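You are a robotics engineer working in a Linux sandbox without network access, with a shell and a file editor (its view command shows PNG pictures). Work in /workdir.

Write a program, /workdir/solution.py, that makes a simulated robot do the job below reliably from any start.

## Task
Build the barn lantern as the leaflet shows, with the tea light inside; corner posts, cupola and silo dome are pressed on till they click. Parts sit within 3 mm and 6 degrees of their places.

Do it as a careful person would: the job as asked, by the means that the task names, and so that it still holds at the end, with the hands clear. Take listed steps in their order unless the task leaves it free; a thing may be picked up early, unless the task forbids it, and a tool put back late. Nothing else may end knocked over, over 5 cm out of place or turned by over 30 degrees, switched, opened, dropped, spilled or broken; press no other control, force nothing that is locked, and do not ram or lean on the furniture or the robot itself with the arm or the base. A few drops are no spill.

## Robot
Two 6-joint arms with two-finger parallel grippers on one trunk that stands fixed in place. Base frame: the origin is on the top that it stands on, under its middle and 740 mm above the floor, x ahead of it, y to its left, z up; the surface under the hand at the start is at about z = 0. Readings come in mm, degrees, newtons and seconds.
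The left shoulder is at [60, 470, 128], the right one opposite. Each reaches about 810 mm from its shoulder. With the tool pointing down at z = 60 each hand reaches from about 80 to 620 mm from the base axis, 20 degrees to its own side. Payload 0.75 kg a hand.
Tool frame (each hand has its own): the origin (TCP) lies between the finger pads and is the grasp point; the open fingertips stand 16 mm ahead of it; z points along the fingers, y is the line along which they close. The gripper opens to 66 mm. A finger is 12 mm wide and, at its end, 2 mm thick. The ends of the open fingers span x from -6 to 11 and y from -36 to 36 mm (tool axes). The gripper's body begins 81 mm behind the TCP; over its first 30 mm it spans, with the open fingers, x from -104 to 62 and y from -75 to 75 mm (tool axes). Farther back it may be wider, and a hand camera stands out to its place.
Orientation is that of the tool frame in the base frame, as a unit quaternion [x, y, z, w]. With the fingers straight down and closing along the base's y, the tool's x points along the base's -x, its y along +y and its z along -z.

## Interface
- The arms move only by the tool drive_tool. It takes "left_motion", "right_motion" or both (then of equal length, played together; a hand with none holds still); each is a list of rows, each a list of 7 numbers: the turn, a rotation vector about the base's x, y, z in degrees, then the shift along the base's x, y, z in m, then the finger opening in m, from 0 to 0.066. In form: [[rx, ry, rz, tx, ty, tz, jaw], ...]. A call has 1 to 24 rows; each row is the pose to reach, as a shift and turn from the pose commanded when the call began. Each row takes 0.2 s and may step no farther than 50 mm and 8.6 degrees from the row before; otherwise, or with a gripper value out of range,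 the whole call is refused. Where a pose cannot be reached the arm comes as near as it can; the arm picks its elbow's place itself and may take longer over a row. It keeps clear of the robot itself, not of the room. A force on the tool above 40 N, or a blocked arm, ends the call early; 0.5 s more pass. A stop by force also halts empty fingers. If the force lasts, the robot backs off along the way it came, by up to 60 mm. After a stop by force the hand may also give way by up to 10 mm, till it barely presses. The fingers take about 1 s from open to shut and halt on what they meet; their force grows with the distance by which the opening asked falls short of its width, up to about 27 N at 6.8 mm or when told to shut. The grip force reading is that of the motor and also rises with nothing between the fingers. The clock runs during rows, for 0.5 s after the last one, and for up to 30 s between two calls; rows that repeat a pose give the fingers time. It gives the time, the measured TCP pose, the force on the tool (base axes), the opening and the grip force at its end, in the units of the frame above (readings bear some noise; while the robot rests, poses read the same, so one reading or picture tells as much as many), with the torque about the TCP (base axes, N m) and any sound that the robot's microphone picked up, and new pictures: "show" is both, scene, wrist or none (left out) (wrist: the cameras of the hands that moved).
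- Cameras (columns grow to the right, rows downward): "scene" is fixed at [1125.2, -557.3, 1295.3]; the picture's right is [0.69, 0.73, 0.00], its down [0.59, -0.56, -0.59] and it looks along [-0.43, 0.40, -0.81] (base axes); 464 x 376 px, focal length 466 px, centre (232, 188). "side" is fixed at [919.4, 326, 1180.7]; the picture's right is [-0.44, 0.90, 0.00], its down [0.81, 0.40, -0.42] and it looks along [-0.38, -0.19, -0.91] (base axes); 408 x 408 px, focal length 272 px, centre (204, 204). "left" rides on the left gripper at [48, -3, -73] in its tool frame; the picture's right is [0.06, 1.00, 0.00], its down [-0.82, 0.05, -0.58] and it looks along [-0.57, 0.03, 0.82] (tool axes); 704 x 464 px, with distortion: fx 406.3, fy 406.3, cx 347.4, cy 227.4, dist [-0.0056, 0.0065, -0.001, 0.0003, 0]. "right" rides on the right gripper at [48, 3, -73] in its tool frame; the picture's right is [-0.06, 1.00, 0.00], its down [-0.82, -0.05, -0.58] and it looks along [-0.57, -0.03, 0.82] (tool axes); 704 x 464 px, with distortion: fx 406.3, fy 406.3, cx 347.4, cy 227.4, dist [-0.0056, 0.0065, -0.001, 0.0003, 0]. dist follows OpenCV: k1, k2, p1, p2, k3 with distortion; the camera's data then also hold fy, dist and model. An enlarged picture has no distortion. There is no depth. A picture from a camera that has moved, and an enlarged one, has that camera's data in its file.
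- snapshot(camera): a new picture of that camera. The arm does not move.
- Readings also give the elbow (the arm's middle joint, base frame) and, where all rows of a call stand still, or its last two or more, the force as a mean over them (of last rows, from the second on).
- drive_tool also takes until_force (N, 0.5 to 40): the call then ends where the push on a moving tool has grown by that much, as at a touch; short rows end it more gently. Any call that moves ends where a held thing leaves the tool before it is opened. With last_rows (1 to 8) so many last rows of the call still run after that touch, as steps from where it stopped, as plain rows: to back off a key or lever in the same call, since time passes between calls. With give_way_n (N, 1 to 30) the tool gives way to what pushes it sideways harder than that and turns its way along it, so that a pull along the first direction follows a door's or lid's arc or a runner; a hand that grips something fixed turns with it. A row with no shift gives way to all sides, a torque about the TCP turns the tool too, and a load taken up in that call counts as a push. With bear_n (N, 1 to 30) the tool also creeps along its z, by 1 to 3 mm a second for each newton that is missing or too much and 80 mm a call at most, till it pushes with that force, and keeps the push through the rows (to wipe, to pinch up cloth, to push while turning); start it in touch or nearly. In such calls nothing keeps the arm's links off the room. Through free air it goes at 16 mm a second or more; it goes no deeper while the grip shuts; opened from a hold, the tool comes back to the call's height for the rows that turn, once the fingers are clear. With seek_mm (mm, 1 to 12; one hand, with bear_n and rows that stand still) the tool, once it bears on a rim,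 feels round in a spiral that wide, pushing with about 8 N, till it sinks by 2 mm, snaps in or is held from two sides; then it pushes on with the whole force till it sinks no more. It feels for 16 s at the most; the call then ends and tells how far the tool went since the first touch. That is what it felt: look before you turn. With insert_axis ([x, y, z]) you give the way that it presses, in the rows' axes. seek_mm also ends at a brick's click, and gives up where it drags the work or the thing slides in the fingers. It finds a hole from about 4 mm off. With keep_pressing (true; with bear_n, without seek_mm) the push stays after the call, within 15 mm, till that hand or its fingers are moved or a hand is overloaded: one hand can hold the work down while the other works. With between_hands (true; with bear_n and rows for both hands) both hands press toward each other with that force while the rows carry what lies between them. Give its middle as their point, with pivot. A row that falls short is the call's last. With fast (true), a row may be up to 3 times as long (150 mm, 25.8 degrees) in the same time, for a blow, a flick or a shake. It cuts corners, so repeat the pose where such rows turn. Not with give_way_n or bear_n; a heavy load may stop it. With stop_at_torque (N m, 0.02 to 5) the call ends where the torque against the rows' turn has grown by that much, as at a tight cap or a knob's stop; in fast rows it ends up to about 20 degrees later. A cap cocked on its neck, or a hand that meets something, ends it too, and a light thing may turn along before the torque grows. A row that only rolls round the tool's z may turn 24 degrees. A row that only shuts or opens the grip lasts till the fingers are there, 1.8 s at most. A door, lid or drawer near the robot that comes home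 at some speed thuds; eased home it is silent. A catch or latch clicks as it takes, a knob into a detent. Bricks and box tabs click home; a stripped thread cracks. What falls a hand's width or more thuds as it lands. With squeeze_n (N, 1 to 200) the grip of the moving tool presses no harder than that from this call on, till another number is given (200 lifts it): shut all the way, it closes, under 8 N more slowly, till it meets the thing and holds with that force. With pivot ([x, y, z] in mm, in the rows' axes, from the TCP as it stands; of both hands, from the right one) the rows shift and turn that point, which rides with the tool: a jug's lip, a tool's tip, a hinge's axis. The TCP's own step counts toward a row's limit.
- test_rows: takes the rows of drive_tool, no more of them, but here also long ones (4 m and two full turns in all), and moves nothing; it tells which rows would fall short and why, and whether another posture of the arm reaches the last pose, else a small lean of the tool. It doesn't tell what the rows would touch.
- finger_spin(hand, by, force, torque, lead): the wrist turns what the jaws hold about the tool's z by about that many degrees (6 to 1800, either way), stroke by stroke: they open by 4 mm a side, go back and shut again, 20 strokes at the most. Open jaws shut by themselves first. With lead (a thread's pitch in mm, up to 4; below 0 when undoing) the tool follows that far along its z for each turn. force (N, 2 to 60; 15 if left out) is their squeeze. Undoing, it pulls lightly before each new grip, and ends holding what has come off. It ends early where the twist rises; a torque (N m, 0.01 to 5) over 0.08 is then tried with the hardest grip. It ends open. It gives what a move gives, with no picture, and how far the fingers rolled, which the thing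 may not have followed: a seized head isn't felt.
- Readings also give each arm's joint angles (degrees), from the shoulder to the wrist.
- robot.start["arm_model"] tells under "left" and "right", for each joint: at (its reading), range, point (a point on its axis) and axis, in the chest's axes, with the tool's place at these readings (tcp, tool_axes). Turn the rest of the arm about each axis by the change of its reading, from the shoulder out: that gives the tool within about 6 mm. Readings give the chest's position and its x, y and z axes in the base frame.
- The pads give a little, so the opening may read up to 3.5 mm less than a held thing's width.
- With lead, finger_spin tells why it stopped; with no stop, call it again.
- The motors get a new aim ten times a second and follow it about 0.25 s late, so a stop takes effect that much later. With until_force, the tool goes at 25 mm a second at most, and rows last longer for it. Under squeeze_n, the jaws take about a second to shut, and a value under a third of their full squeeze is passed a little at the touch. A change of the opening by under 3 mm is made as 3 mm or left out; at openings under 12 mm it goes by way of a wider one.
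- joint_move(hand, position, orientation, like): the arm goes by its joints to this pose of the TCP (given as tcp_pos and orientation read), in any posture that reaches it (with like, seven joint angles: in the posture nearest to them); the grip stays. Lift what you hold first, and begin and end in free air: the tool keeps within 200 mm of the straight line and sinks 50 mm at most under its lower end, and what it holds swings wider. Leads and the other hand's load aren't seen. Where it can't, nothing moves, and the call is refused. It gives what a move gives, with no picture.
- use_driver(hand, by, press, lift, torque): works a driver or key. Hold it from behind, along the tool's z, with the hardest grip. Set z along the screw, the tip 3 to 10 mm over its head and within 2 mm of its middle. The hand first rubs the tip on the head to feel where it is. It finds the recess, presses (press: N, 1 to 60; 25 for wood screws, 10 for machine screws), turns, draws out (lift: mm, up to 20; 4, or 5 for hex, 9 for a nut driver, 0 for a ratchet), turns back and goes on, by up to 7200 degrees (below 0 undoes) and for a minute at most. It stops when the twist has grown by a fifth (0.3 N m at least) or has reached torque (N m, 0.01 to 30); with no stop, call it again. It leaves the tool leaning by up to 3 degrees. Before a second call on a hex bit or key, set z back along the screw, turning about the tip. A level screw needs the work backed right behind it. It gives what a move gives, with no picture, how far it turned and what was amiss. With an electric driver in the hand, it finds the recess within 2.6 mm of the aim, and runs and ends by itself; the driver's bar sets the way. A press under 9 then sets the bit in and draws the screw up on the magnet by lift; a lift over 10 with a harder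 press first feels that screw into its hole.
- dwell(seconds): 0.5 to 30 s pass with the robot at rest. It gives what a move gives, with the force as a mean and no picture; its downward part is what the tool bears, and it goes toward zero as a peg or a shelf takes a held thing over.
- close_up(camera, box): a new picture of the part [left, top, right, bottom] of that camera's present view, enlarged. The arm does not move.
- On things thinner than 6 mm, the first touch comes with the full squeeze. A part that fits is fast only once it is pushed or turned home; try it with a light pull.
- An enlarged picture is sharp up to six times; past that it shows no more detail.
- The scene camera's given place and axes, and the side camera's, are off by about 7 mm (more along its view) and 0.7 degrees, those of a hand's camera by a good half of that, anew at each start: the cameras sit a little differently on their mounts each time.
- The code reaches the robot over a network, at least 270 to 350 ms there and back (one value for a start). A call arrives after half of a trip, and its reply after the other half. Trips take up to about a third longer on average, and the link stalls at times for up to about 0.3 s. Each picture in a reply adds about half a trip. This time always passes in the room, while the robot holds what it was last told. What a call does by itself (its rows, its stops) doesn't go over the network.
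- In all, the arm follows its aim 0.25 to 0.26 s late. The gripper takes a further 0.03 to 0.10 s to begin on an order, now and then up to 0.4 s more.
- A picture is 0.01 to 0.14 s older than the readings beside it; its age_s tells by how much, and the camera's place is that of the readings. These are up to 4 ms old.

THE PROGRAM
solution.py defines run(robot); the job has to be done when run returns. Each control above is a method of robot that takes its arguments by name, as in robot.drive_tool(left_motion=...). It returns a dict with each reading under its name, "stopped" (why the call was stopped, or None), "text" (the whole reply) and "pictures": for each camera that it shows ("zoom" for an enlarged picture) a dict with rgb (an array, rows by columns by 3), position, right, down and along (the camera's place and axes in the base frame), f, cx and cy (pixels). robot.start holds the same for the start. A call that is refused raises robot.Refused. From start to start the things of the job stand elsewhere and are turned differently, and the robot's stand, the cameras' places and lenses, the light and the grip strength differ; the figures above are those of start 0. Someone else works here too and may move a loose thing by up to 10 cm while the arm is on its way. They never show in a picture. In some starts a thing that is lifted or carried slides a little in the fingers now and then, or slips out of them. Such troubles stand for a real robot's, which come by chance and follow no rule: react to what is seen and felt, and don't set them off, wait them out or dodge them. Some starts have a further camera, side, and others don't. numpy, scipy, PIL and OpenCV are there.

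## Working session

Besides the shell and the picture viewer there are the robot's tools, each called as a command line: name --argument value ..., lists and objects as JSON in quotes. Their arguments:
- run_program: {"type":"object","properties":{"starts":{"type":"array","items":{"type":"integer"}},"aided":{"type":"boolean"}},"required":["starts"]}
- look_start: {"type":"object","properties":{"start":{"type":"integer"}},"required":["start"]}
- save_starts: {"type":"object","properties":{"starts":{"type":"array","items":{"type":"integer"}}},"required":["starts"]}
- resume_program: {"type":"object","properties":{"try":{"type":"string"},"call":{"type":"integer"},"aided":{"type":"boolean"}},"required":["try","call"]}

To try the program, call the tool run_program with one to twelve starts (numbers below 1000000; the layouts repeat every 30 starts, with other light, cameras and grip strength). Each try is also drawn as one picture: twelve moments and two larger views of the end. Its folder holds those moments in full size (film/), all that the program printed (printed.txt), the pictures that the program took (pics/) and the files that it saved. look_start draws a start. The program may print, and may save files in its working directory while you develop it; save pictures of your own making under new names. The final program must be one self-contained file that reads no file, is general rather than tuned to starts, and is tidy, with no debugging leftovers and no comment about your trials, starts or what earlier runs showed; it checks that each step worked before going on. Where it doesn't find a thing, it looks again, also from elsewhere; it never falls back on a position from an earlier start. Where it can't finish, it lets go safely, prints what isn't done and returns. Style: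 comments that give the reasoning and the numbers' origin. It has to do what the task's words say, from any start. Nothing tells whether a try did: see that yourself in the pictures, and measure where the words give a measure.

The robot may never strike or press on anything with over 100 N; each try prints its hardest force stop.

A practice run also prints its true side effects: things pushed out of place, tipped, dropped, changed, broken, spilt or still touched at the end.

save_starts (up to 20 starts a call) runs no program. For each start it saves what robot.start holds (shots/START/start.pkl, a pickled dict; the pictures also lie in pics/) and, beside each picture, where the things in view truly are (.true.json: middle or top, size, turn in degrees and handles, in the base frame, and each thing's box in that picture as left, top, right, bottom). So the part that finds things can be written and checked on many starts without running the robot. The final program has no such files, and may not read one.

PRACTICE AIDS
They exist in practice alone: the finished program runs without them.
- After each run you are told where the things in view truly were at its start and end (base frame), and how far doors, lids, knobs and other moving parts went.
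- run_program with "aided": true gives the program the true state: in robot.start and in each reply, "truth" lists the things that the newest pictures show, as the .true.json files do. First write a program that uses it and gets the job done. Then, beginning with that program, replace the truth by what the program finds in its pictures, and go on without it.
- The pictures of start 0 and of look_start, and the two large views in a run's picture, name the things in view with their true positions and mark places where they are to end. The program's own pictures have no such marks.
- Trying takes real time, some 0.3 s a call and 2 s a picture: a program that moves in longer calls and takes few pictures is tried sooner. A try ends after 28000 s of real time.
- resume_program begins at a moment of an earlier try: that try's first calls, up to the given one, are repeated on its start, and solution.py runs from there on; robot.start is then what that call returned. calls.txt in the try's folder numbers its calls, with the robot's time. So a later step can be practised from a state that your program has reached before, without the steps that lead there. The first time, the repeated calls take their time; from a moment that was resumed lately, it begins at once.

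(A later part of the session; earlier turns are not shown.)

```bash
cd /workdir && cat src/06_arm.py src/07_hand.py src/08_bench.py
```

```text
class Arm:
    """Moves one arm to true poses, although its joints are soft, stick and are read with offsets."""
    GIVE = np.array([0.8, 0.216, 0.252, 1.1, 0.7, 2.0])   # degrees by which a joint yields to 1 N m
    STICK = np.array([0.3, 0.18, 0.1, 0.08, 0.05, 0.3])   # degrees by which it trails when unloaded
    RUB = 0.45                                            # its friction grows by this share of the load

    def __init__(self, robot, name):
        self.robot, self.name = robot, name
        self.link = Linkage(robot.start["arm_model"][name], np.array(robot.start["chest position"]))
        self.offsets, self.root = np.zeros(6), np.eye(4)  # the joints' reading errors, and how its foot is off
        self.learnt = np.zeros((3, 6))  # the lag beyond the model, for each way a joint can go
        self.read(robot.start)
        self.jaw = min(self.gap, 66.0)
        self.aim = self.link.tool(self.q - self.lag(self.q, np.zeros(6, int)))
        self.aim_known = False

    def read(self, reply):
        get = lambda key: reply[self.name + "_" + key]
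        self.reading = pose(get("tcp_pos"), Rotation.from_quat(get("orientation")).as_matrix())
        self.q = self.link.solve(self.reading)[0]
        self.gap, self.force = get("finger_gap"), np.array(get("contact_force"))
        self.stop = reply.get("stopped") or next((reply[key] for key in reply if "out of reach" in key), None)

    def place(self, q):
        return self.root @ self.link.tool(q + self.offsets)

    @property
    def tool(self):
        return self.place(self.q)

    def solve(self, T):
        q, room = self.link.solve(inv(self.root) @ T)
        return q - self.offsets, room

    def lag(self, q, way, force=(0, 0, 0), at=(0, 0, 0)):
        """How far the joints rest off their aim after going that way (1, -1, or 0 to stay put)."""
        sag = self.GIVE * self.link.torques(q, force, at)
        return sag - way * (self.STICK + self.RUB * np.abs(sag)) + self.learnt[way, np.arange(6)]

    def play(self, aims, **options):
        """Sends joint aims as rows, with more rows in between where a step is too long."""
        poses, before = [], self.link.solve(self.aim)[0]
        for q in aims:
            step = untwist(inv(self.link.tool(before)) @ self.link.tool(q))
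            n = int(max(np.linalg.norm(step[:3]) / 40, np.linalg.norm(step[3:]) / 7.5)) + 1
            poses += [self.link.tool(x) for x in np.linspace(before, q, n + 1)[1:]]
            before = q
        for i in range(0, len(poses), 24):
            rows = [[*untwist(T @ inv(self.aim))[3:], *(T - self.aim)[:3, 3] / 1000, self.jaw / 1000]
                    for T in poses[i:i + 24]]
            self.read(self.robot.drive_tool(**{self.name + "_motion": np.array(rows).tolist()}, **options))
            self.aim = poses[i:i + 24][-1]
            if self.stop:
                self.aim, self.aim_known = self.link.tool(self.q - self.lag(self.q, np.zeros(6, int))), False
                return False
        return True

    def find_aim(self):
        """Rows count from the last aim, which isn't told; a joint move sets it outright."""
        self.read(self.robot.joint_move(hand=self.name, position=self.aim[:3, 3].tolist(),
                                        orientation=Rotation.from_matrix(self.aim[:3, :3]).as_quat().tolist(),
                                        like=self.link.to_reading(self.q)))
        self.aim_known = True

    def follow(self, path, push=0.0, still=0.03, **options):
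        """Leads the joints along a path, each aimed ahead by as much as it will trail.

        With push, they are aimed further by as much as they yield when the fingertips press down so hard.
        """
        aims, before = [], self.q
        for q in path:
            way = (np.sign(q - before) * (np.abs(q - before) > still)).astype(int)
            aims.append(q - self.lag(q, way, push * UP, PAD))
            before = np.where(way != 0, q, before)
        self.way = way
        return self.play(aims, **options)

    def straight(self, T, step=8.0, **options):
        start = self.tool
        v = untwist(inv(start) @ T)
        n = int(max(np.linalg.norm(v[:3]) / step, np.linalg.norm(v[3:]) / 5)) + 1
        return self.follow([self.solve(start @ twist(v * (i + 1) / n))[0] for i in range(n)], **options)

    def settle(self, T, at=PAD, within=0.8):
        """Corrects until a point of the tool is about that near its place, and tells whether it is.

        Every move scatters by more than half a millimetre, so each try is content with a little less.
        """
        goal = self.solve(T)[0]
        for patience in np.linspace(1, 3, 9):
            self.learnt[self.way, np.arange(6)] += np.clip(0.3 * (self.q - goal), -0.15, 0.15) * (self.way != 0)
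            if np.linalg.norm((apply(self.tool, at) - apply(T, at)) * (1, 1, 0.6)) < within * patience:
                return True
            self.follow([goal])
        return False

    def fingers(self, jaw, **options):
        self.jaw = float(np.clip(jaw, 0, 66))
        self.play([self.link.solve(self.aim)[0]], **options)


# ----------------------------------------------------------------------------
# Hands: an arm with its body and camera, which finds its way among the things
# ----------------------------------------------------------------------------

class Setback(Exception):
    """Something didn't go as planned; a fresh look and another try may help."""


def separation(these, those, enough=30.0):
    """The least distance between two sets of bodies, less what they are grown by."""
    least, those = enough, [(b, inv(b.world)) for b in those]
    for a in these:
        A = a.world
        for b, back in those:
            T, spare = back @ A, a.grow + b.grow
            reach = (np.abs(T[:3, :3]) @ (a.shape.high - a.shape.low) + b.shape.high - b.shape.low) / 2
            if (np.abs(apply(T, a.shape.middle) - b.shape.middle) - reach).max() - spare < least:
                least = min(least, b.shape.distance(apply(T, a.shape.cloud)).min() - spare,
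                            a.shape.distance(apply(inv(T), b.shape.cloud)).min() - spare)
    return least


def gripper(tool, gap):
    """The two fingers and the palm on a tool frame."""
    return [Frame(shift(0, side * gap / 2, 0), tool, FINGERS[side], 0.5) for side in (-1, 1)] + [
        Frame(np.eye(4), tool, PALM, 3)]


class Camera:
    def __init__(self, robot, name, frame):
        self.robot, self.name = robot, name
        self.lens = View(robot.start["pictures"][name], frame)

    def take(self, point=None, half=0.0):
        """A new picture: all of it, or enlarged to show half mm on every side of a point."""
        share = 1 if point is None else max(2 * half * self.lens.scale(point) / self.lens.size[1], 1 / 6)
        if share > 0.8:
            return self.robot.snapshot(camera=self.name)["pictures"][self.name]
        size = np.round(self.lens.size * share)
        corner = np.clip(np.round(self.lens.project([point])[0] - size / 2), 0, self.lens.size - size)
        box = [int(edge) for edge in (*corner, *(corner + size))]
        return self.robot.close_up(camera=self.name, box=box)["pictures"]["zoom"]


class Hand(Arm):
    PACE = np.array([3.5, 3.5, 4.5, 7, 7, 7])  # degrees a row; about 180 mm a second at the tool
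    MARGIN = 25.0                              # at that pace it strays from its way by up to 15 mm

    def __init__(self, robot, name, bench):
        self.frame, self.bench, self.load = Frame(np.eye(4)), bench, None
        super().__init__(robot, name)
        self.told_mount = inv(self.reading) @ camera_pose(robot.start["pictures"][name])
        self.mount = Frame(self.told_mount, self.frame)
        self.camera = Camera(robot, name, self.mount)
        # Above its own side of the table, where it hides nothing and is in nobody's way.
        self.rest = self.solve(shift(330, 1.1 * self.link.shoulder[1], 280) @ turn("y", 180))[0]

    def read(self, reply):
        super().read(reply)
        self.frame.local = self.tool
        self.bench.clicked |= any(word in str(reply.get("heard")) for word in ("snap", "click"))

    def play(self, aims, **options):
        """As the arm's, but a stop or a lost load is a setback."""
        stop = None if super().play(aims, **options) else self.stop
        if stop and self.load:
            super().play([self.link.solve(self.aim)[0]] * 6)  # time for empty fingers to shut
        if self.load and self.gap < 1.5:
            part = self.drop_load()
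            fall = apply(part.world, part.shape.cloud)[:, 2].min() - self.bench.ground(part.middle[None])[0]
            part.local, part.doubted = shift(0, 0, -max(fall, 0)) @ part.local, True
            raise Setback(f"the {part.name} has slipped out of the {self.name} hand")
        if stop:
            raise Setback(f"the {self.name} arm has stopped: {stop}")

    def sink(self, home, at, pushes, until=-2.5):
        """Leads a point of the tool straight down toward its place at the pose home, or to a height above that.

        Whenever it doesn't get on, the next of the pushes is used. It ends at a click. Returns the height left.
        """
        height = lambda: (apply(self.tool, at) - apply(home, at))[2]
        for push in pushes:
            while (before := height()) > until and not self.bench.clicked:
                step = 2 if before < until + 14 else 6
                self.straight(shift(0, 0, before - step) @ home, 3, push=push)
                if before - height() < 0.7:
                    break
        return height()

    def drop_load(self):
        part, self.load = self.load, None
        part.put(part.world)
        return part

    def bodies(self, q=None, gap=None):
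        """The arm's pieces, and what it carries, as they stand now or would at q."""
        q = self.q if q is None else q
        shoulder, elbow, _, tool = (self.root @ T for T in self.link.links(q + self.offsets))
        load = [Frame(tool @ self.load.local, None, self.load.shape)] if self.load else []
        return [*gripper(Frame(tool), self.gap if gap is None else gap),
                Frame(elbow, None, FOREARM, 4), Frame(shoulder, None, UPPER_ARM, 4), *load]

    def clearance(self, q, gap=None, ignore=(), enough=30.0):
        things = [body for body in self.bench.obstacles() if body not in ignore]
        if self.other not in ignore:
            things += [Frame(body.world, None, body.shape, body.grow + 10) for body in self.other.bodies()]
        return separation(self.bodies(q, gap), things, enough)

    def strain(self, T):
        """How awkward these tool poses are for the arm: 0 is easy, infinite is out of reach."""
        q, room = self.solve(T)
        cost = (np.clip(10 - room, 0, None) / 8) ** 2 + (q[..., 3] / 85) ** 4
        cramped = (q[..., 2] > 150) | (q[..., 1] < -55)  # the hand would come near its own arm
        behind = np.abs(q[..., 0]) > 88                  # there the robot's trunk stands
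        return np.where((room < 1) | (np.abs(q[..., 3]) > 110) | cramped | behind, np.inf, cost)

    def way_out(self, q, gap):
        """Short straight steps from a tight spot to where the hand is free. The list begins with q."""
        T, first = self.place(q), self.clearance(q, gap)
        back, inward = -T[:3, 2], unit((self.link.shoulder - T[:3, 3]) * (1, 1, 0))
        ways = [(min(first, self.MARGIN), [q])]
        for direction in (UP, back, UP + back, 2 * UP + inward, UP + 2 * inward) if first < self.MARGIN else ():
            path, room = [q], first
            while len(path) < 12 and room < self.MARGIN:
                P = pose(12 * len(path) * unit(direction)) @ T
                path = path + [self.solve(P)[0]]
                room, before = self.clearance(path[-1], gap), room
                if self.strain(P) == np.inf or room < min(first, before, 12) - 1.5:
                    break
                ways.append((min(room, self.MARGIN), path))
        return max(ways, key=lambda way: way[0] - len(way[1]) / 2)[1]

    def route(self, goal):
        """Joint angles along a free way to goal: out of a tight spot, over raised points if need be, and in."""
        def raised(q, up, back):
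            T = self.place(q)
            inward = unit((self.link.shoulder - T[:3, 3]) * (1, 1, 0))
            return np.r_[self.solve(pose(up * UP + back * inward) @ T)[0][:3], q[3:]]

        gap = max(self.gap, self.jaw)
        if self.clearance(goal, gap) < -3:
            return None
        way_out, way_in = self.way_out(self.q, gap), self.way_out(goal, gap)[::-1]
        ends = way_out[-1], way_in[0]
        first, last = (self.clearance(q, gap) for q in ends)
        lifts = [None, (50, 0), (30, 80), (100, 40), (90, 150), (170, 110), (170, 220)]
        ways = [[ends[0], *[raised(q, *lift) for q, lift in zip(ends, pair) if lift], ends[1]]
                for pair in itertools.product(lifts, lifts)]
        rows = lambda way: np.r_[0, np.cumsum(np.abs(np.diff(way, axis=0) / self.PACE).max(1))]
        for margin, way in itertools.product((self.MARGIN, 12), sorted(ways, key=lambda way: rows(way)[-1])):
            marks = rows(way) * self.MARGIN / margin  # a narrow way is taken more slowly
            n = int(marks[-1]) + 3
            pace = np.minimum(np.minimum(np.arange(n), np.arange(n)[::-1]) + 1, 3)  # eased at both ends
            at = np.cumsum(pace) / pace.sum() * marks[-1]
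            path = np.array([np.interp(at, marks, joint) for joint in np.transpose(way)]).T
            # Near its ends a way need only be as free as they are.
            need = np.minimum(margin, np.minimum(first + 3 * at, last + 3 * (marks[-1] - at))) - 2
            if path[:, 2].min() > min(25, self.q[2] - 1) and all(
                    self.clearance(q, gap, enough=least) >= least for q, least in zip(path, need)):
                return [*way_out[1:], *path, *way_in[1:]]
        return None

    def travel(self, goal):
        path = self.route(goal)
        if path is None and (aside := self.other.route(self.other.rest)):
            self.other.follow(aside)
            path = self.route(goal)
        if path is None:
            raise Setback(f"the {self.name} hand finds no free way")
        self.learnt *= 0.5  # it holds only in part for another posture
        self.follow(path)

    def park(self):
        if np.abs(self.q - self.rest).max() > 5:
            self.travel(self.rest)
        if not self.aim_known:
            self.find_aim()

    def look(self, point=None, halves=(0.0,)):
        """Views from this hand. Their camera hangs on a frame of its own, the tool as it stood then."""
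        pictures = [self.camera.take(point, half) for half in halves]
        self.q = self.link.solve(camera_pose(pictures[-1]) @ inv(self.told_mount))[0]
        self.frame.local = self.tool
        camera = Frame(self.mount.local, Frame(self.tool))
        return [View(picture, camera, self.bench.screens()) for picture in pictures]

    def viewpoints(self, point, distances, elevations):
        """Postures that show a point between the open fingers: joint angles, their cost and the camera's place."""
        holds = np.array([turn("z", 90 + roll) @ shift(0, 0, -d) @ turn("x", nod) @ inv(self.mount.local)
                          for roll in steps(75, 25) for d in distances for nod in (-14, 0, 14)])
        sights = np.array([pose(point) @ turn("z", a) @ turn("y", 90 + e)
                           for a in range(0, 360, 15) for e in elevations])
        T = (sights[:, None] @ holds).reshape(-1, 4, 4)
        cost = self.strain(T) + np.resize([0, 0.2, 0.7], len(T))
        T = T[cost < 2]
        return self.solve(T)[0], cost[cost < 2], (T @ self.mount.local)[:, :3, 3]


# ----------------------------------------------------------------------------
# The bench: where everything is believed to be
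# ----------------------------------------------------------------------------

class Thing(Frame):
    def __init__(self, name, shape=None, grow=-0.15):
        self.name, self.kind = name, KIT.get(name)
        self.known = False    # it has been found
        self.doubted = False  # it is to be looked for before the work goes on
        super().__init__(np.eye(4), None, shape or self.kind.shape, grow)


class Seat(Frame):
    """Where a part belongs. Once filled it follows its part, and so do the seats on top of it."""

    def __init__(self, name, parent, local, earlier=(), entry=None):
        self.name, self.kind, self.part, self.entry = name, KIT[name], None, entry or KIT[name].entry
        self.earlier = earlier  # the seats of the leaflet's steps before this one's
        self.home, self.clicked, self.presses = local, False, 0
        super().__init__(local, parent, self.kind.shape)

    @property
    def done(self):
        """Whether no more is to be done for it; what three full presses leave silent is reported at the end."""
        return bool(self.part) and (self.clicked or not self.kind.clicks or self.presses >= 3)

    def alike(self, T):
        """Of the poses in which the part looks as it does at T, the one nearest to this seat's."""
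        if self.kind.ways == Kind.ROUND:
            return T @ turn("z", yaw_of(inv(T) @ self.world))
        return max(T @ self.kind.spins, key=lambda S: (S * self.world)[:3, :3].sum())

    def holds(self, part):
        """Whether the part sits in its place. The job allows 3 mm and 6 degrees; some is kept for measuring errors."""
        error = inv(self.parent.world @ self.home) @ self.alike(part.world)
        off = apply(error, self.shape.middle) - self.shape.middle
        return np.linalg.norm(off) < 2.6 and abs(yaw_of(error)) < 4 and np.linalg.norm(untwist(error)[3:]) < 5.5

    def fill(self, part):
        self.put(self.parent.world @ self.home if self.clicked else self.alike(part.world), self.parent)
        self.part, part.parent, part.local = part, self, np.eye(4)

    def clear(self):
        self.part.put(self.part.world)
        self.part, self.local = None, self.home


class Bench:
    def __init__(self, robot):
        self.table = Frame(np.eye(4), None, blocks((-500, 1500, -1500, 1500, -100, 0), spacing=3000), 0)
        self.base, self.leaflet = Thing("base"), Thing("leaflet", leaflet_shape(), 8)
        self.trays = {side: Thing("tray", tray_shape(side)) for side in (-1, 1)}
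        self.parts = [Thing(name) for step in LEAFLET for name, _, _ in step]
        self.steps, self.seats, frames = [], [], {"base": self.base}
        for step in LEAFLET:
            self.steps.append([Seat(name, frames[under], local, self.seats) for name, under, local in step])
            self.seats = self.seats + self.steps[-1]
            frames[self.seats[-1].name] = self.seats[-1]
        self.expected = []
        self.clicked = False  # a click has been heard since this was cleared
        self.hands = [Hand(robot, name, self) for name in ("right", "left")]
        for hand, other in (self.hands, self.hands[::-1]):
            hand.other = other

    @contextlib.contextmanager
    def keeping_high(self):
        """While it isn't known where things stand, the hands stay above the tallest part."""
        self.table.local = shift(0, 0, 100)
        try:
            yield
        finally:
            self.table.local = np.eye(4)

    @contextlib.contextmanager
    def expecting(self, seats):
        """For so long, plans count these seats as filled already."""
        before, self.expected = self.expected, self.expected + [seat for seat in seats if not seat.part]
        try:
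            yield
        finally:
            self.expected = before

    def park(self):
        for hand in sorted(self.hands, key=lambda hand: np.abs(hand.q - hand.rest).max()):
            hand.park()

    def free_hand(self, point):
        """The hand on that side of the table, unless it holds something."""
        hand = self.hands[int(point[1] > 0)]
        return hand.other if hand.load else hand

    def things(self):
        return [t for t in (self.base, self.leaflet, *self.trays.values(), *self.parts) if t.known]

    def obstacles(self):
        return [self.table, *self.expected] + [t for t in self.things() if all(t is not hand.load for hand in self.hands)]

    def screens(self):
        return [body for hand in self.hands for body in hand.bodies()[:5]]

    def lantern(self):
        return [self.base] + [seat.part for seat in self.seats if seat.part]

    def next_seats(self):
        """What is left of the leaflet's first unfinished step."""
        return next(filter(None, ([seat for seat in step if not seat.done] for step in self.steps)), [])

    def loose(self, name=None):
        return [p for p in self.parts if p not in self.lantern() and name in (None, p.name)]

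    def flats(self):
        return [self.table, self.base, *self.trays.values()]

    def ground(self, places):
        """The height of the table, tray or base under these places."""
        heights = np.zeros(len(places))
        for thing, top in [(self.base, YARD)] + [(tray, FELT) for tray in self.trays.values()]:
            if thing.known:
                probes = np.c_[places[:, :2], np.full(len(places), 4.0)]
                heights[thing.shape.distance(apply(inv(thing.world), probes)) < 0] = top
        return heights
```

```bash
cd /workdir && cat src/09_eyes.py
```

```text
# ----------------------------------------------------------------------------
# Finding things, and finding out where the cameras and hands truly are
# ----------------------------------------------------------------------------

SURE = 0.68                                   # agreement of a true match; chance reaches about 0.55
LIKELY, CERTAIN = 0.75, 0.85
LEVEL = (15, 15, 0.01, 0.01, 0.01, 5)         # the play of what lies flat on the table
LOOSE = (5, 5, 3, 8, 8, 15)                   # the play of a part, which may lean on a tray's edge
SEATED = (1, 1, 1, 1.5, 1.5, 1.5)
HELD = (3, 1.5, 3, 4, 10, 4)                  # in the tool's axes; a part swivels most about the closing line


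def around(centre, reach, step, heights=(0,)):
    return lattice(centre[0] + steps(reach[0], step), centre[1] + steps(reach[1], step), heights)


def yawed(middle, reach, step):
    return [turn("z", middle + yaw) for yaw in steps(reach, step)]


class Eyes:
    def __init__(self, robot, bench):
        self.bench = bench
        self.scene = Camera(robot, "scene", Frame(camera_pose(robot.start["pictures"]["scene"])))
        self.lookouts, self.laden = [self.scene.lens.eye], {}
        for side, tray in bench.trays.items():  # a tray is easiest to know together with what stands in it
            shape = Shape()
            shape.add(tray.shape, np.eye(4))
            for name, T in tray_layout(side):
                shape.add(KIT[name].shape, T)
            self.laden[tray] = Frame(np.eye(4), tray, shape.finish(50))

    def overview(self, point=None, half=0.0):
        return View(self.scene.take(point, half), self.scene.lens.camera, self.bench.screens())

    def visit(self, hand, point, distances=(300, 380), elevations=(45, 60, 75), liking=lambda q, eyes: 0):
        """Takes the hand to where it sees the point. Tells whether it found such a place."""
        q, cost, eyes = hand.viewpoints(point, distances, elevations)
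        order = np.argsort(cost + np.abs((q - hand.q) / hand.PACE).max(1) / 40 - liking(q, eyes)) if len(q) else []
        free = (q[i] for i in order if hand.clearance(q[i], 66, enough=20) >= 20)
        for path in filter(None, map(hand.route, itertools.islice(free, 12))):
            hand.follow(path)
            if hand.jaw < 66:
                hand.fingers(66)
            return True
        return False

    def survey(self, centre, reach):
        """Views of a stretch of the table, from the hand on that side and from the scene camera."""
        hand, earlier, views = self.bench.free_hand(centre), cKDTree(self.lookouts), []

        def liking(q, eyes):  # steep, near, and from elsewhere than in earlier surveys
            return (3 * unit(eyes - point)[:, 2] - np.linalg.norm(eyes - point, axis=1) / 200
                    + np.minimum(earlier.query(eyes)[0], 120) / 60)

        hand.other.park()
        for k, x in enumerate(centre[0] + np.linspace(-1, 1, int(reach[0] // 80) + 1) * 0.62 * reach[0]):
            for y in (centre[1] + np.linspace(-1, 1, max(int(reach[1] // 110), 2)) * 0.45 * reach[1])[::(-1) ** k]:
                point = np.array([x, y, 20])
                views += hand.look() if self.visit(hand, point, liking=liking) else []
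        self.lookouts += [view.eye for view in views]
        hand.park()
        return views + [self.overview(np.r_[centre[:2], 20], max(reach))]

    def find_fixtures(self):
        """Finds the base, the trays and the leaflet in the scene camera's picture."""
        bench, view = self.bench, self.overview()
        for thing, centre, reach, turns in (
                (bench.base, (510, 0), (200, 300), yawed(0, 180, 7.5)),
                (bench.leaflet, (290, 0), (150, 250), yawed(0, 33, 3)),
                *[(tray, (500, 290 * side), (180, 250), yawed(0, 36, 4)) for side, tray in bench.trays.items()]):
            body, matches = self.laden.get(thing, thing), []
            for hint in search([view], body, turns, around(centre, reach, 7), LEVEL, [], 6, 250):
                closer = self.overview(apply(hint.pose, body.shape.middle), 1.2 * body.shape.radius)
                matches += search([closer], body, yawed(yaw_of(hint.pose), 6, 2), around(hint.pose[:2, 3], (21, 21), 3),
                                  LEVEL, [], 2.5, tries=2)[:1]
                if matches[-1].agreement > SURE:
                    break
            thing.local, thing.known = max(matches, key=lambda match: match.sharpness).pose, True

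    def fit_mount(self, hand, pictures):
        """A hand camera sits up to 12 mm off its told place; its own open fingers show where."""
        pair = Shape()
        for finger in gripper(None, hand.gap)[:2]:
            pair.add(finger.shape, finger.local)
        pair.finish(50).middle = PAD
        # In the mean of several pictures, the fingers stand dark against a blur.
        grey = np.mean([picture["rgb"] for picture in pictures], axis=(0, 3))
        level = cv2.threshold(np.uint8(grey), 0, 255, cv2.THRESH_OTSU)[0]
        shadow = View(dict(pictures[0], rgb=np.dstack([np.clip(grey - level, -20, 15)] * 3)), Frame(hand.told_mount))
        match = search([shadow], Frame(np.eye(4), None, pair), [shift(0, 0, z) for z in steps(18, 2)],
                       around((0, 0), (14, 12), 1), (5, 5, 5, 0.4, 0.4, 0.4), [], 1.2)[0]
        return inv(match.pose) @ hand.told_mount

    def sight_base(self, hand, seen):
        """Looks at the base from a posture unlike those before. Returns the view and the camera's pose on the base."""
        base = self.bench.base
        if seen:
            liking = lambda q, eyes: np.linalg.norm((q[:, None] - seen) / (15, 20, 25, 40, 30, 60), axis=2).min(1)
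        else:
            liking = lambda q, eyes: 3 * unit(eyes - base.middle)[:, 2]
        self.visit(hand, base.middle, (220, 300, 380)[len(seen) < 3:], (35, 50, 65, 80), liking)
        view, reach = hand.look()[0], 100 if len(seen) < 2 else 60
        places = around(base.world[:2, 3], (reach, reach), 4, (-16, 0, 16))
        match = search([view], base, yawed(yaw_of(base.world), 9, 3), places, (20, 20, 20, 4, 4, 4),
                       self.bench.things(), 3.5, 250, 2)[0]
        return view, inv(match.pose) @ view.camera.world if match.agreement > SURE else None

    def solve_arms(self, sightings, mounts):
        """Joint offsets, foot poses, camera turns and the base's pose that explain all sightings best."""
        base, hands = self.bench.base, self.bench.hands
        spread, start = np.tile([1.5, 2, 2, 3, 3, 3, 5, 5, 2, 0.5, 0.5, 0.3, 0.3, 0.3], 2), base.local

        def misses(x):
            base.local = start @ flat(x[-3], x[-2], 0, x[-1])
            for hand, v in zip(hands, (x[:-3] * spread).reshape(2, -1)):
                foot = pose(hand.link.shoulder)
                hand.offsets, hand.root = v[:6], foot @ twist(np.r_[v[6:11], 0]) @ inv(foot)
                hand.mount.local = pose(PAD) @ twist(np.r_[0, 0, 0, v[11:]]) @ pose(-PAD) @ mounts[hand]
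                hand.frame.local = hand.tool
            errors = np.array([untwist(inv(base.local) @ hand.place(q) @ hand.mount.local @ inv(camera))
                               for hand, q, camera in sightings]) / (0.4, 0.4, 0.4, 0.2, 0.2, 0.12)
            # Gear play puts a posture off now and then; such a sighting counts for little.
            errors /= (1 + (errors ** 2).mean(1, keepdims=True) / 4) ** 0.3
            return np.r_[errors.ravel(), x[:-3]]

        self.unknowns = least_squares(misses, np.r_[self.unknowns[:-3], 0, 0, 0], xtol=1e-4, max_nfev=25).x
        return np.abs(misses(self.unknowns)[:-len(spread)]).reshape(-1, 6).max(1)

    def calibrate(self):
        """The hands are some degrees from where they are read; views of the base tell by how much.

        Tells whether all sightings and the scene camera agree in the end.
        """
        bench, base, camera = self.bench, self.bench.base, self.scene.lens.camera
        for hand in bench.hands:
            hand.fingers(66)
        mounts, sightings = {hand: self.fit_mount(hand, [hand.camera.take()]) for hand in bench.hands}, []
        self.unknowns, as_seen = np.zeros(31), base.middle
        for hand in sorted(bench.hands, key=lambda hand: np.linalg.norm(hand.link.shoulder - base.middle)):
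            seen, pictures, first = [], [], len(sightings)
            while len(sightings) < first + 9:
                if len(seen) == 16:
                    return False
                view, sighting = self.sight_base(hand, seen)
                seen.append(hand.q)
                pictures.append(view.picture)
                if sighting is not None:
                    sightings.append((hand, hand.q, sighting))
                    mounts[hand], before = self.fit_mount(hand, pictures), base.world
                    misses = self.solve_arms(sightings, mounts)
                    for thing in bench.leaflet, *bench.trays.values():  # the scene camera erred alike on these
                        thing.local = base.world @ inv(before) @ thing.local
            hand.park()
            if np.median(misses[first:]) > 3:
                return False
        told = camera.local
        swing = np.degrees(np.cross(unit(as_seen - told[:3, 3]), unit(base.middle - told[:3, 3])))
        camera.local = pose(told[:3, 3], (twist(np.r_[0, 0, 0, swing]) @ told)[:3, :3])
        return agreement(fit([self.overview(base.middle, 130)], [base], {camera: (7, 7, 15, 0.7, 0.7, 0.7)},
                             bench.things(), (6, 3, 1.5)), base) > SURE

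    def locate(self, part, views, centre, reach, ruled_out=()):
        """Seeks a part in these views, in every way that it can lie. Returns the agreement; 0 if not found."""
        kind, others = part.kind, [thing for thing in self.bench.things() if thing is not part]
        places = around(centre, reach, 4 if kind.shape.radius > 45 else 3)
        raised = places + self.bench.ground(places)[:, None] * UP
        # It may sit in a holder or in a seat, which the shapes have no holes for.
        homes = [tray.world @ T for side, tray in self.bench.trays.items() for name, T in tray_layout(side)
                 if name == part.name] + [seat.world for seat in self.bench.next_seats() if seat.name == part.name]
        matches = [search(views, part, [T], np.zeros((1, 3)), SEATED, others, 1.5)[0] for T in homes]
        taken = [other.middle for other in others if other.name == part.name] + list(ruled_out)
        anew = lambda match: all(np.linalg.norm(apply(match.pose, kind.shape.middle) - at) > 8 for at in taken)
        leaning = [(turn("y", 18), places)] * (kind.ways == Kind.ROUND)  # with one side on a tray's edge
        # A small part is sought where most views show its colour, then where any does, then everywhere.
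        rounds = [(0.45, CERTAIN), (0.01, CERTAIN), (0, LIKELY)] if kind.hue else [(0, CERTAIN)]
        for (share, enough), (R, spots) in itertools.product(rounds, [(R, raised) for R in kind.rests] + leaning):
            if any(match.agreement > enough for match in filter(anew, matches)):
                break
            ways = kind.ways if abs(R[2, 2]) > 0.99 else 1
            yaws = np.arange(0, 360 / ways, max(5, min(15, 320 // kind.shape.radius)))
            turns = [resting(kind.shape, turn("z", yaw) @ R) for yaw in yaws]
            if share:
                spots = spots[coloured(views, spots + apply(turns[0], kind.shape.middle), kind.hue, share, others)]
            if len(spots):
                matches += [match for match in search(views, part, turns, spots, LOOSE, others, 2.5, 200)
                            if separation([Frame(match.pose, None, kind.shape)], others) > -4.5]
        best = max(filter(anew, matches), key=lambda match: match.sharpness * match.agreement, default=None)
        part.known = bool(best and best.agreement > SURE)
        if part.known:
            part.put(best.pose)
        return best.agreement if part.known else 0.0

    def take_stock(self):
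        """Finds everything on the table."""
        bench, camera = self.bench, self.scene.lens.camera
        told, grow = camera.local, bench.leaflet.grow
        with bench.keeping_high():
            bench.leaflet.grow = 40  # before the calibration, a hand may be that far off
            for _ in range(4):
                camera.local = told
                bench.park()
                self.find_fixtures()
                if self.calibrate():
                    break
            else:
                raise Setback("the cameras don't agree on where the base stands")
            self.find_fixtures()
            bench.leaflet.grow = 20
            views = sum((self.survey(tray.middle - (30, 0, 0), (230, 220)) for tray in bench.trays.values()), [])
            bench.leaflet.grow = grow
        fixtures = [bench.base, bench.leaflet, *self.laden.values()]
        free = dict.fromkeys([bench.base, bench.leaflet, *bench.trays.values()], LEVEL)
        fit(views, fixtures, {**free, **cameras_of(views), camera: (5, 5, 10, 0.3, 0.3, 0.3)}, fixtures, (4, 2, 1))
        for side, tray in bench.trays.items():
            for name, holder in tray_layout(side):
                part = next(part for part in bench.loose(name) if not part.known)
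                share, part.local = refit(views, part, tray.world @ holder, SEATED, bench.things(), (2.5, 1))
                part.known = share > SURE
        unsure = [part for part in sorted(bench.parts, key=lambda part: -part.shape.radius)
                  if not part.known and self.locate(part, views, (470, 0), (280, 620)) < CERTAIN]
        for part in sorted(unsure, key=lambda part: part.known):
            with contextlib.suppress(Setback):  # it is sought again when it is needed
                if not (part.known and self.check_part(bench.free_hand(part.middle), part)):
                    self.seek(part)

    def close_looks(self, hand, bodies, count=2, elevations=(20, 35, 50, 65)):
        """Whole and enlarged views of these bodies, from where they are hidden least and from unlike sides."""
        points = np.vstack([apply(b.world, b.shape.cloud[::len(b.shape.cloud) // 25]) for b in bodies])
        centre = (points.min(0) + points.max(0)) / 2
        hiders = [thing for thing in self.bench.things() if thing not in bodies] + hand.other.bodies()[:5]
        views = []

        def liking(q, eyes):
            spots, index = np.unique(eyes.round(1), axis=0, return_inverse=True)
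            shown = unhidden(np.tile(points, (len(spots), 1)), np.repeat(spots, len(points), 0), hiders)
            shown = shown.reshape(len(spots), -1).mean(1)
            across = [np.linalg.norm(np.cross(unit(spots - centre), unit(view.eye - centre)), axis=1) for view in views]
            across = np.min(across, axis=0) if views else 0
            return (5 * shown / max(shown.max(), 0.1) + 4 * across
                    - np.linalg.norm(spots - centre, axis=1) / 200 - 2 * unit(spots - centre)[:, 2] ** 4)[index.ravel()]

        for _ in range(count):
            if self.visit(hand, centre, (180, 240, 320, 400), elevations, liking):
                views += self.look_at(hand, bodies)
        return views

    def inspect(self, hand, bodies):
        """Close looks from this hand, or else from the other one, or at least from the scene camera."""
        for looker in hand, hand.other:
            if not looker.load:
                looker.other.park()
                if views := self.close_looks(looker, bodies, elevations=(30, 45, 60, 75)):
                    return views
        return [self.overview(bodies[0].middle, 130)]

    def look_at(self, hand, bodies):
        corners = np.vstack([apply(body.world, body.shape.corners) for body in bodies])
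        centre = (corners.min(0) + corners.max(0)) / 2
        return hand.look(centre, (1000, np.linalg.norm(corners - centre, axis=1).max() + 8))

    def gauge(self, views, part, seat=None, guesses=()):
        """Fits a part from where it is believed to be, or else from other guesses. Tells whether it is seen.

        With a seat, the lantern is fitted along with it, so that the cameras' errors cancel between them.
        """
        bench, holder = self.bench, part.parent
        seen, free = [part], cameras_of(views)
        if seat and seat.parent:
            seen += bench.lantern()
            free.update({**dict.fromkeys(seat.parent.chain(), SEATED), bench.base: np.divide(LEVEL, 5)})
        start, outcomes = {frame: frame.local for frame in (part, *free)}, []
        for guess in part.world, *guesses:
            pivot = Frame(holder.world @ pose(PAD) if holder else pose(apply(guess, part.shape.middle)))
            part.put(guess, pivot)
            report = fit(views, seen, {pivot: HELD if holder else LOOSE, **free}, bench.things(), (5, 2.5, 1.2, 0.6))
            part.put(part.world, holder)
            outcomes.append((agreement(report, part), report, {frame: frame.local for frame in start}))
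            for frame in start:
                frame.local = start[frame]
            if outcomes[-1][0] > CERTAIN:
                break
        share, report, poses = max(outcomes, key=lambda outcome: outcome[0])
        if share > SURE:
            for frame in poses:
                frame.local = poses[frame]
        if refuted(report, *seen[1:]):
            bench.base.doubted = True
            raise Setback("the base is no longer where it was")
        return share > SURE

    def check_base(self, hand):
        """Looks closely where the base stands; from afar first, if it may have been moved."""
        bench, base = self.bench, self.bench.base

        def found(views, reach, yaw):
            match = search(views, base, yawed(yaw_of(base.world), yaw, 3), around(base.middle, (reach, reach), 4),
                           LEVEL, bench.things(), 3, tries=3)[0]
            if match.agreement > SURE:
                base.put(match.pose)
            return match.agreement > SURE

        if base.doubted:
            bench.park()
            found([self.overview(base.middle, 230)], 130, 180)
        views = self.inspect(hand, [base])
        base.doubted = not (found(views, 20, 12) or found(views, 130, 180))
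        if base.doubted:
            raise Setback("the base is not to be seen")

    def check_part(self, hand, part):
        """Looks closely at a loose part. Tells whether it lies as it was believed to."""
        part.doubted = not self.gauge(self.inspect(hand, [part]), part)
        if part.kind.ways == Kind.ROUND:  # turned so that one of its pinches closes level
            part.put(part.world @ turn("z", np.degrees(np.arctan2(part.world[2, 1], part.world[2, 0]))))
        return not part.doubted

    def seek(self, part):
        """Looks for a part that has fallen or been moved: around where it was last, then all over the table."""
        bench = self.bench
        stretches = [((430, y), (300, 330)) for y in sorted((-330, 330), key=lambda y: abs(y - part.middle[1]))]
        for centre, reach in [(part.middle, (130, 130))] * bool(part.known) + stretches:
            bench.park()
            with bench.keeping_high():
                views = self.survey(centre, reach)
            ruled_out = []
            while len(ruled_out) < 3 and self.locate(part, views, centre, reach, ruled_out):
                ruled_out.append(part.middle)
                if self.check_part(bench.free_hand(part.middle), part):
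                    return
        part.known = part.doubted = False
        raise Setback(f"the {part.name} is not to be seen")

    def watch(self, views):
        """Follows what somebody has moved, lest a hand runs into it. Tells whether anything was moved."""
        bench, moved = self.bench, False
        for part in [part for part in bench.loose() if part.known and part.kind.stands]:
            before, middle = part.local, part.middle
            gone = refuted(fit(views, [part], {part: (3, 3, 3, 2, 2, 2)}, bench.things(), (4, 2)), part)
            if gone and self.locate(part, [*views, self.overview(middle, 150)], middle, (130, 130)) > LIKELY \
                    and np.linalg.norm(part.middle - middle) > 8:
                moved = part.doubted = True
            else:
                part.local, part.known = before, True
        return moved
```

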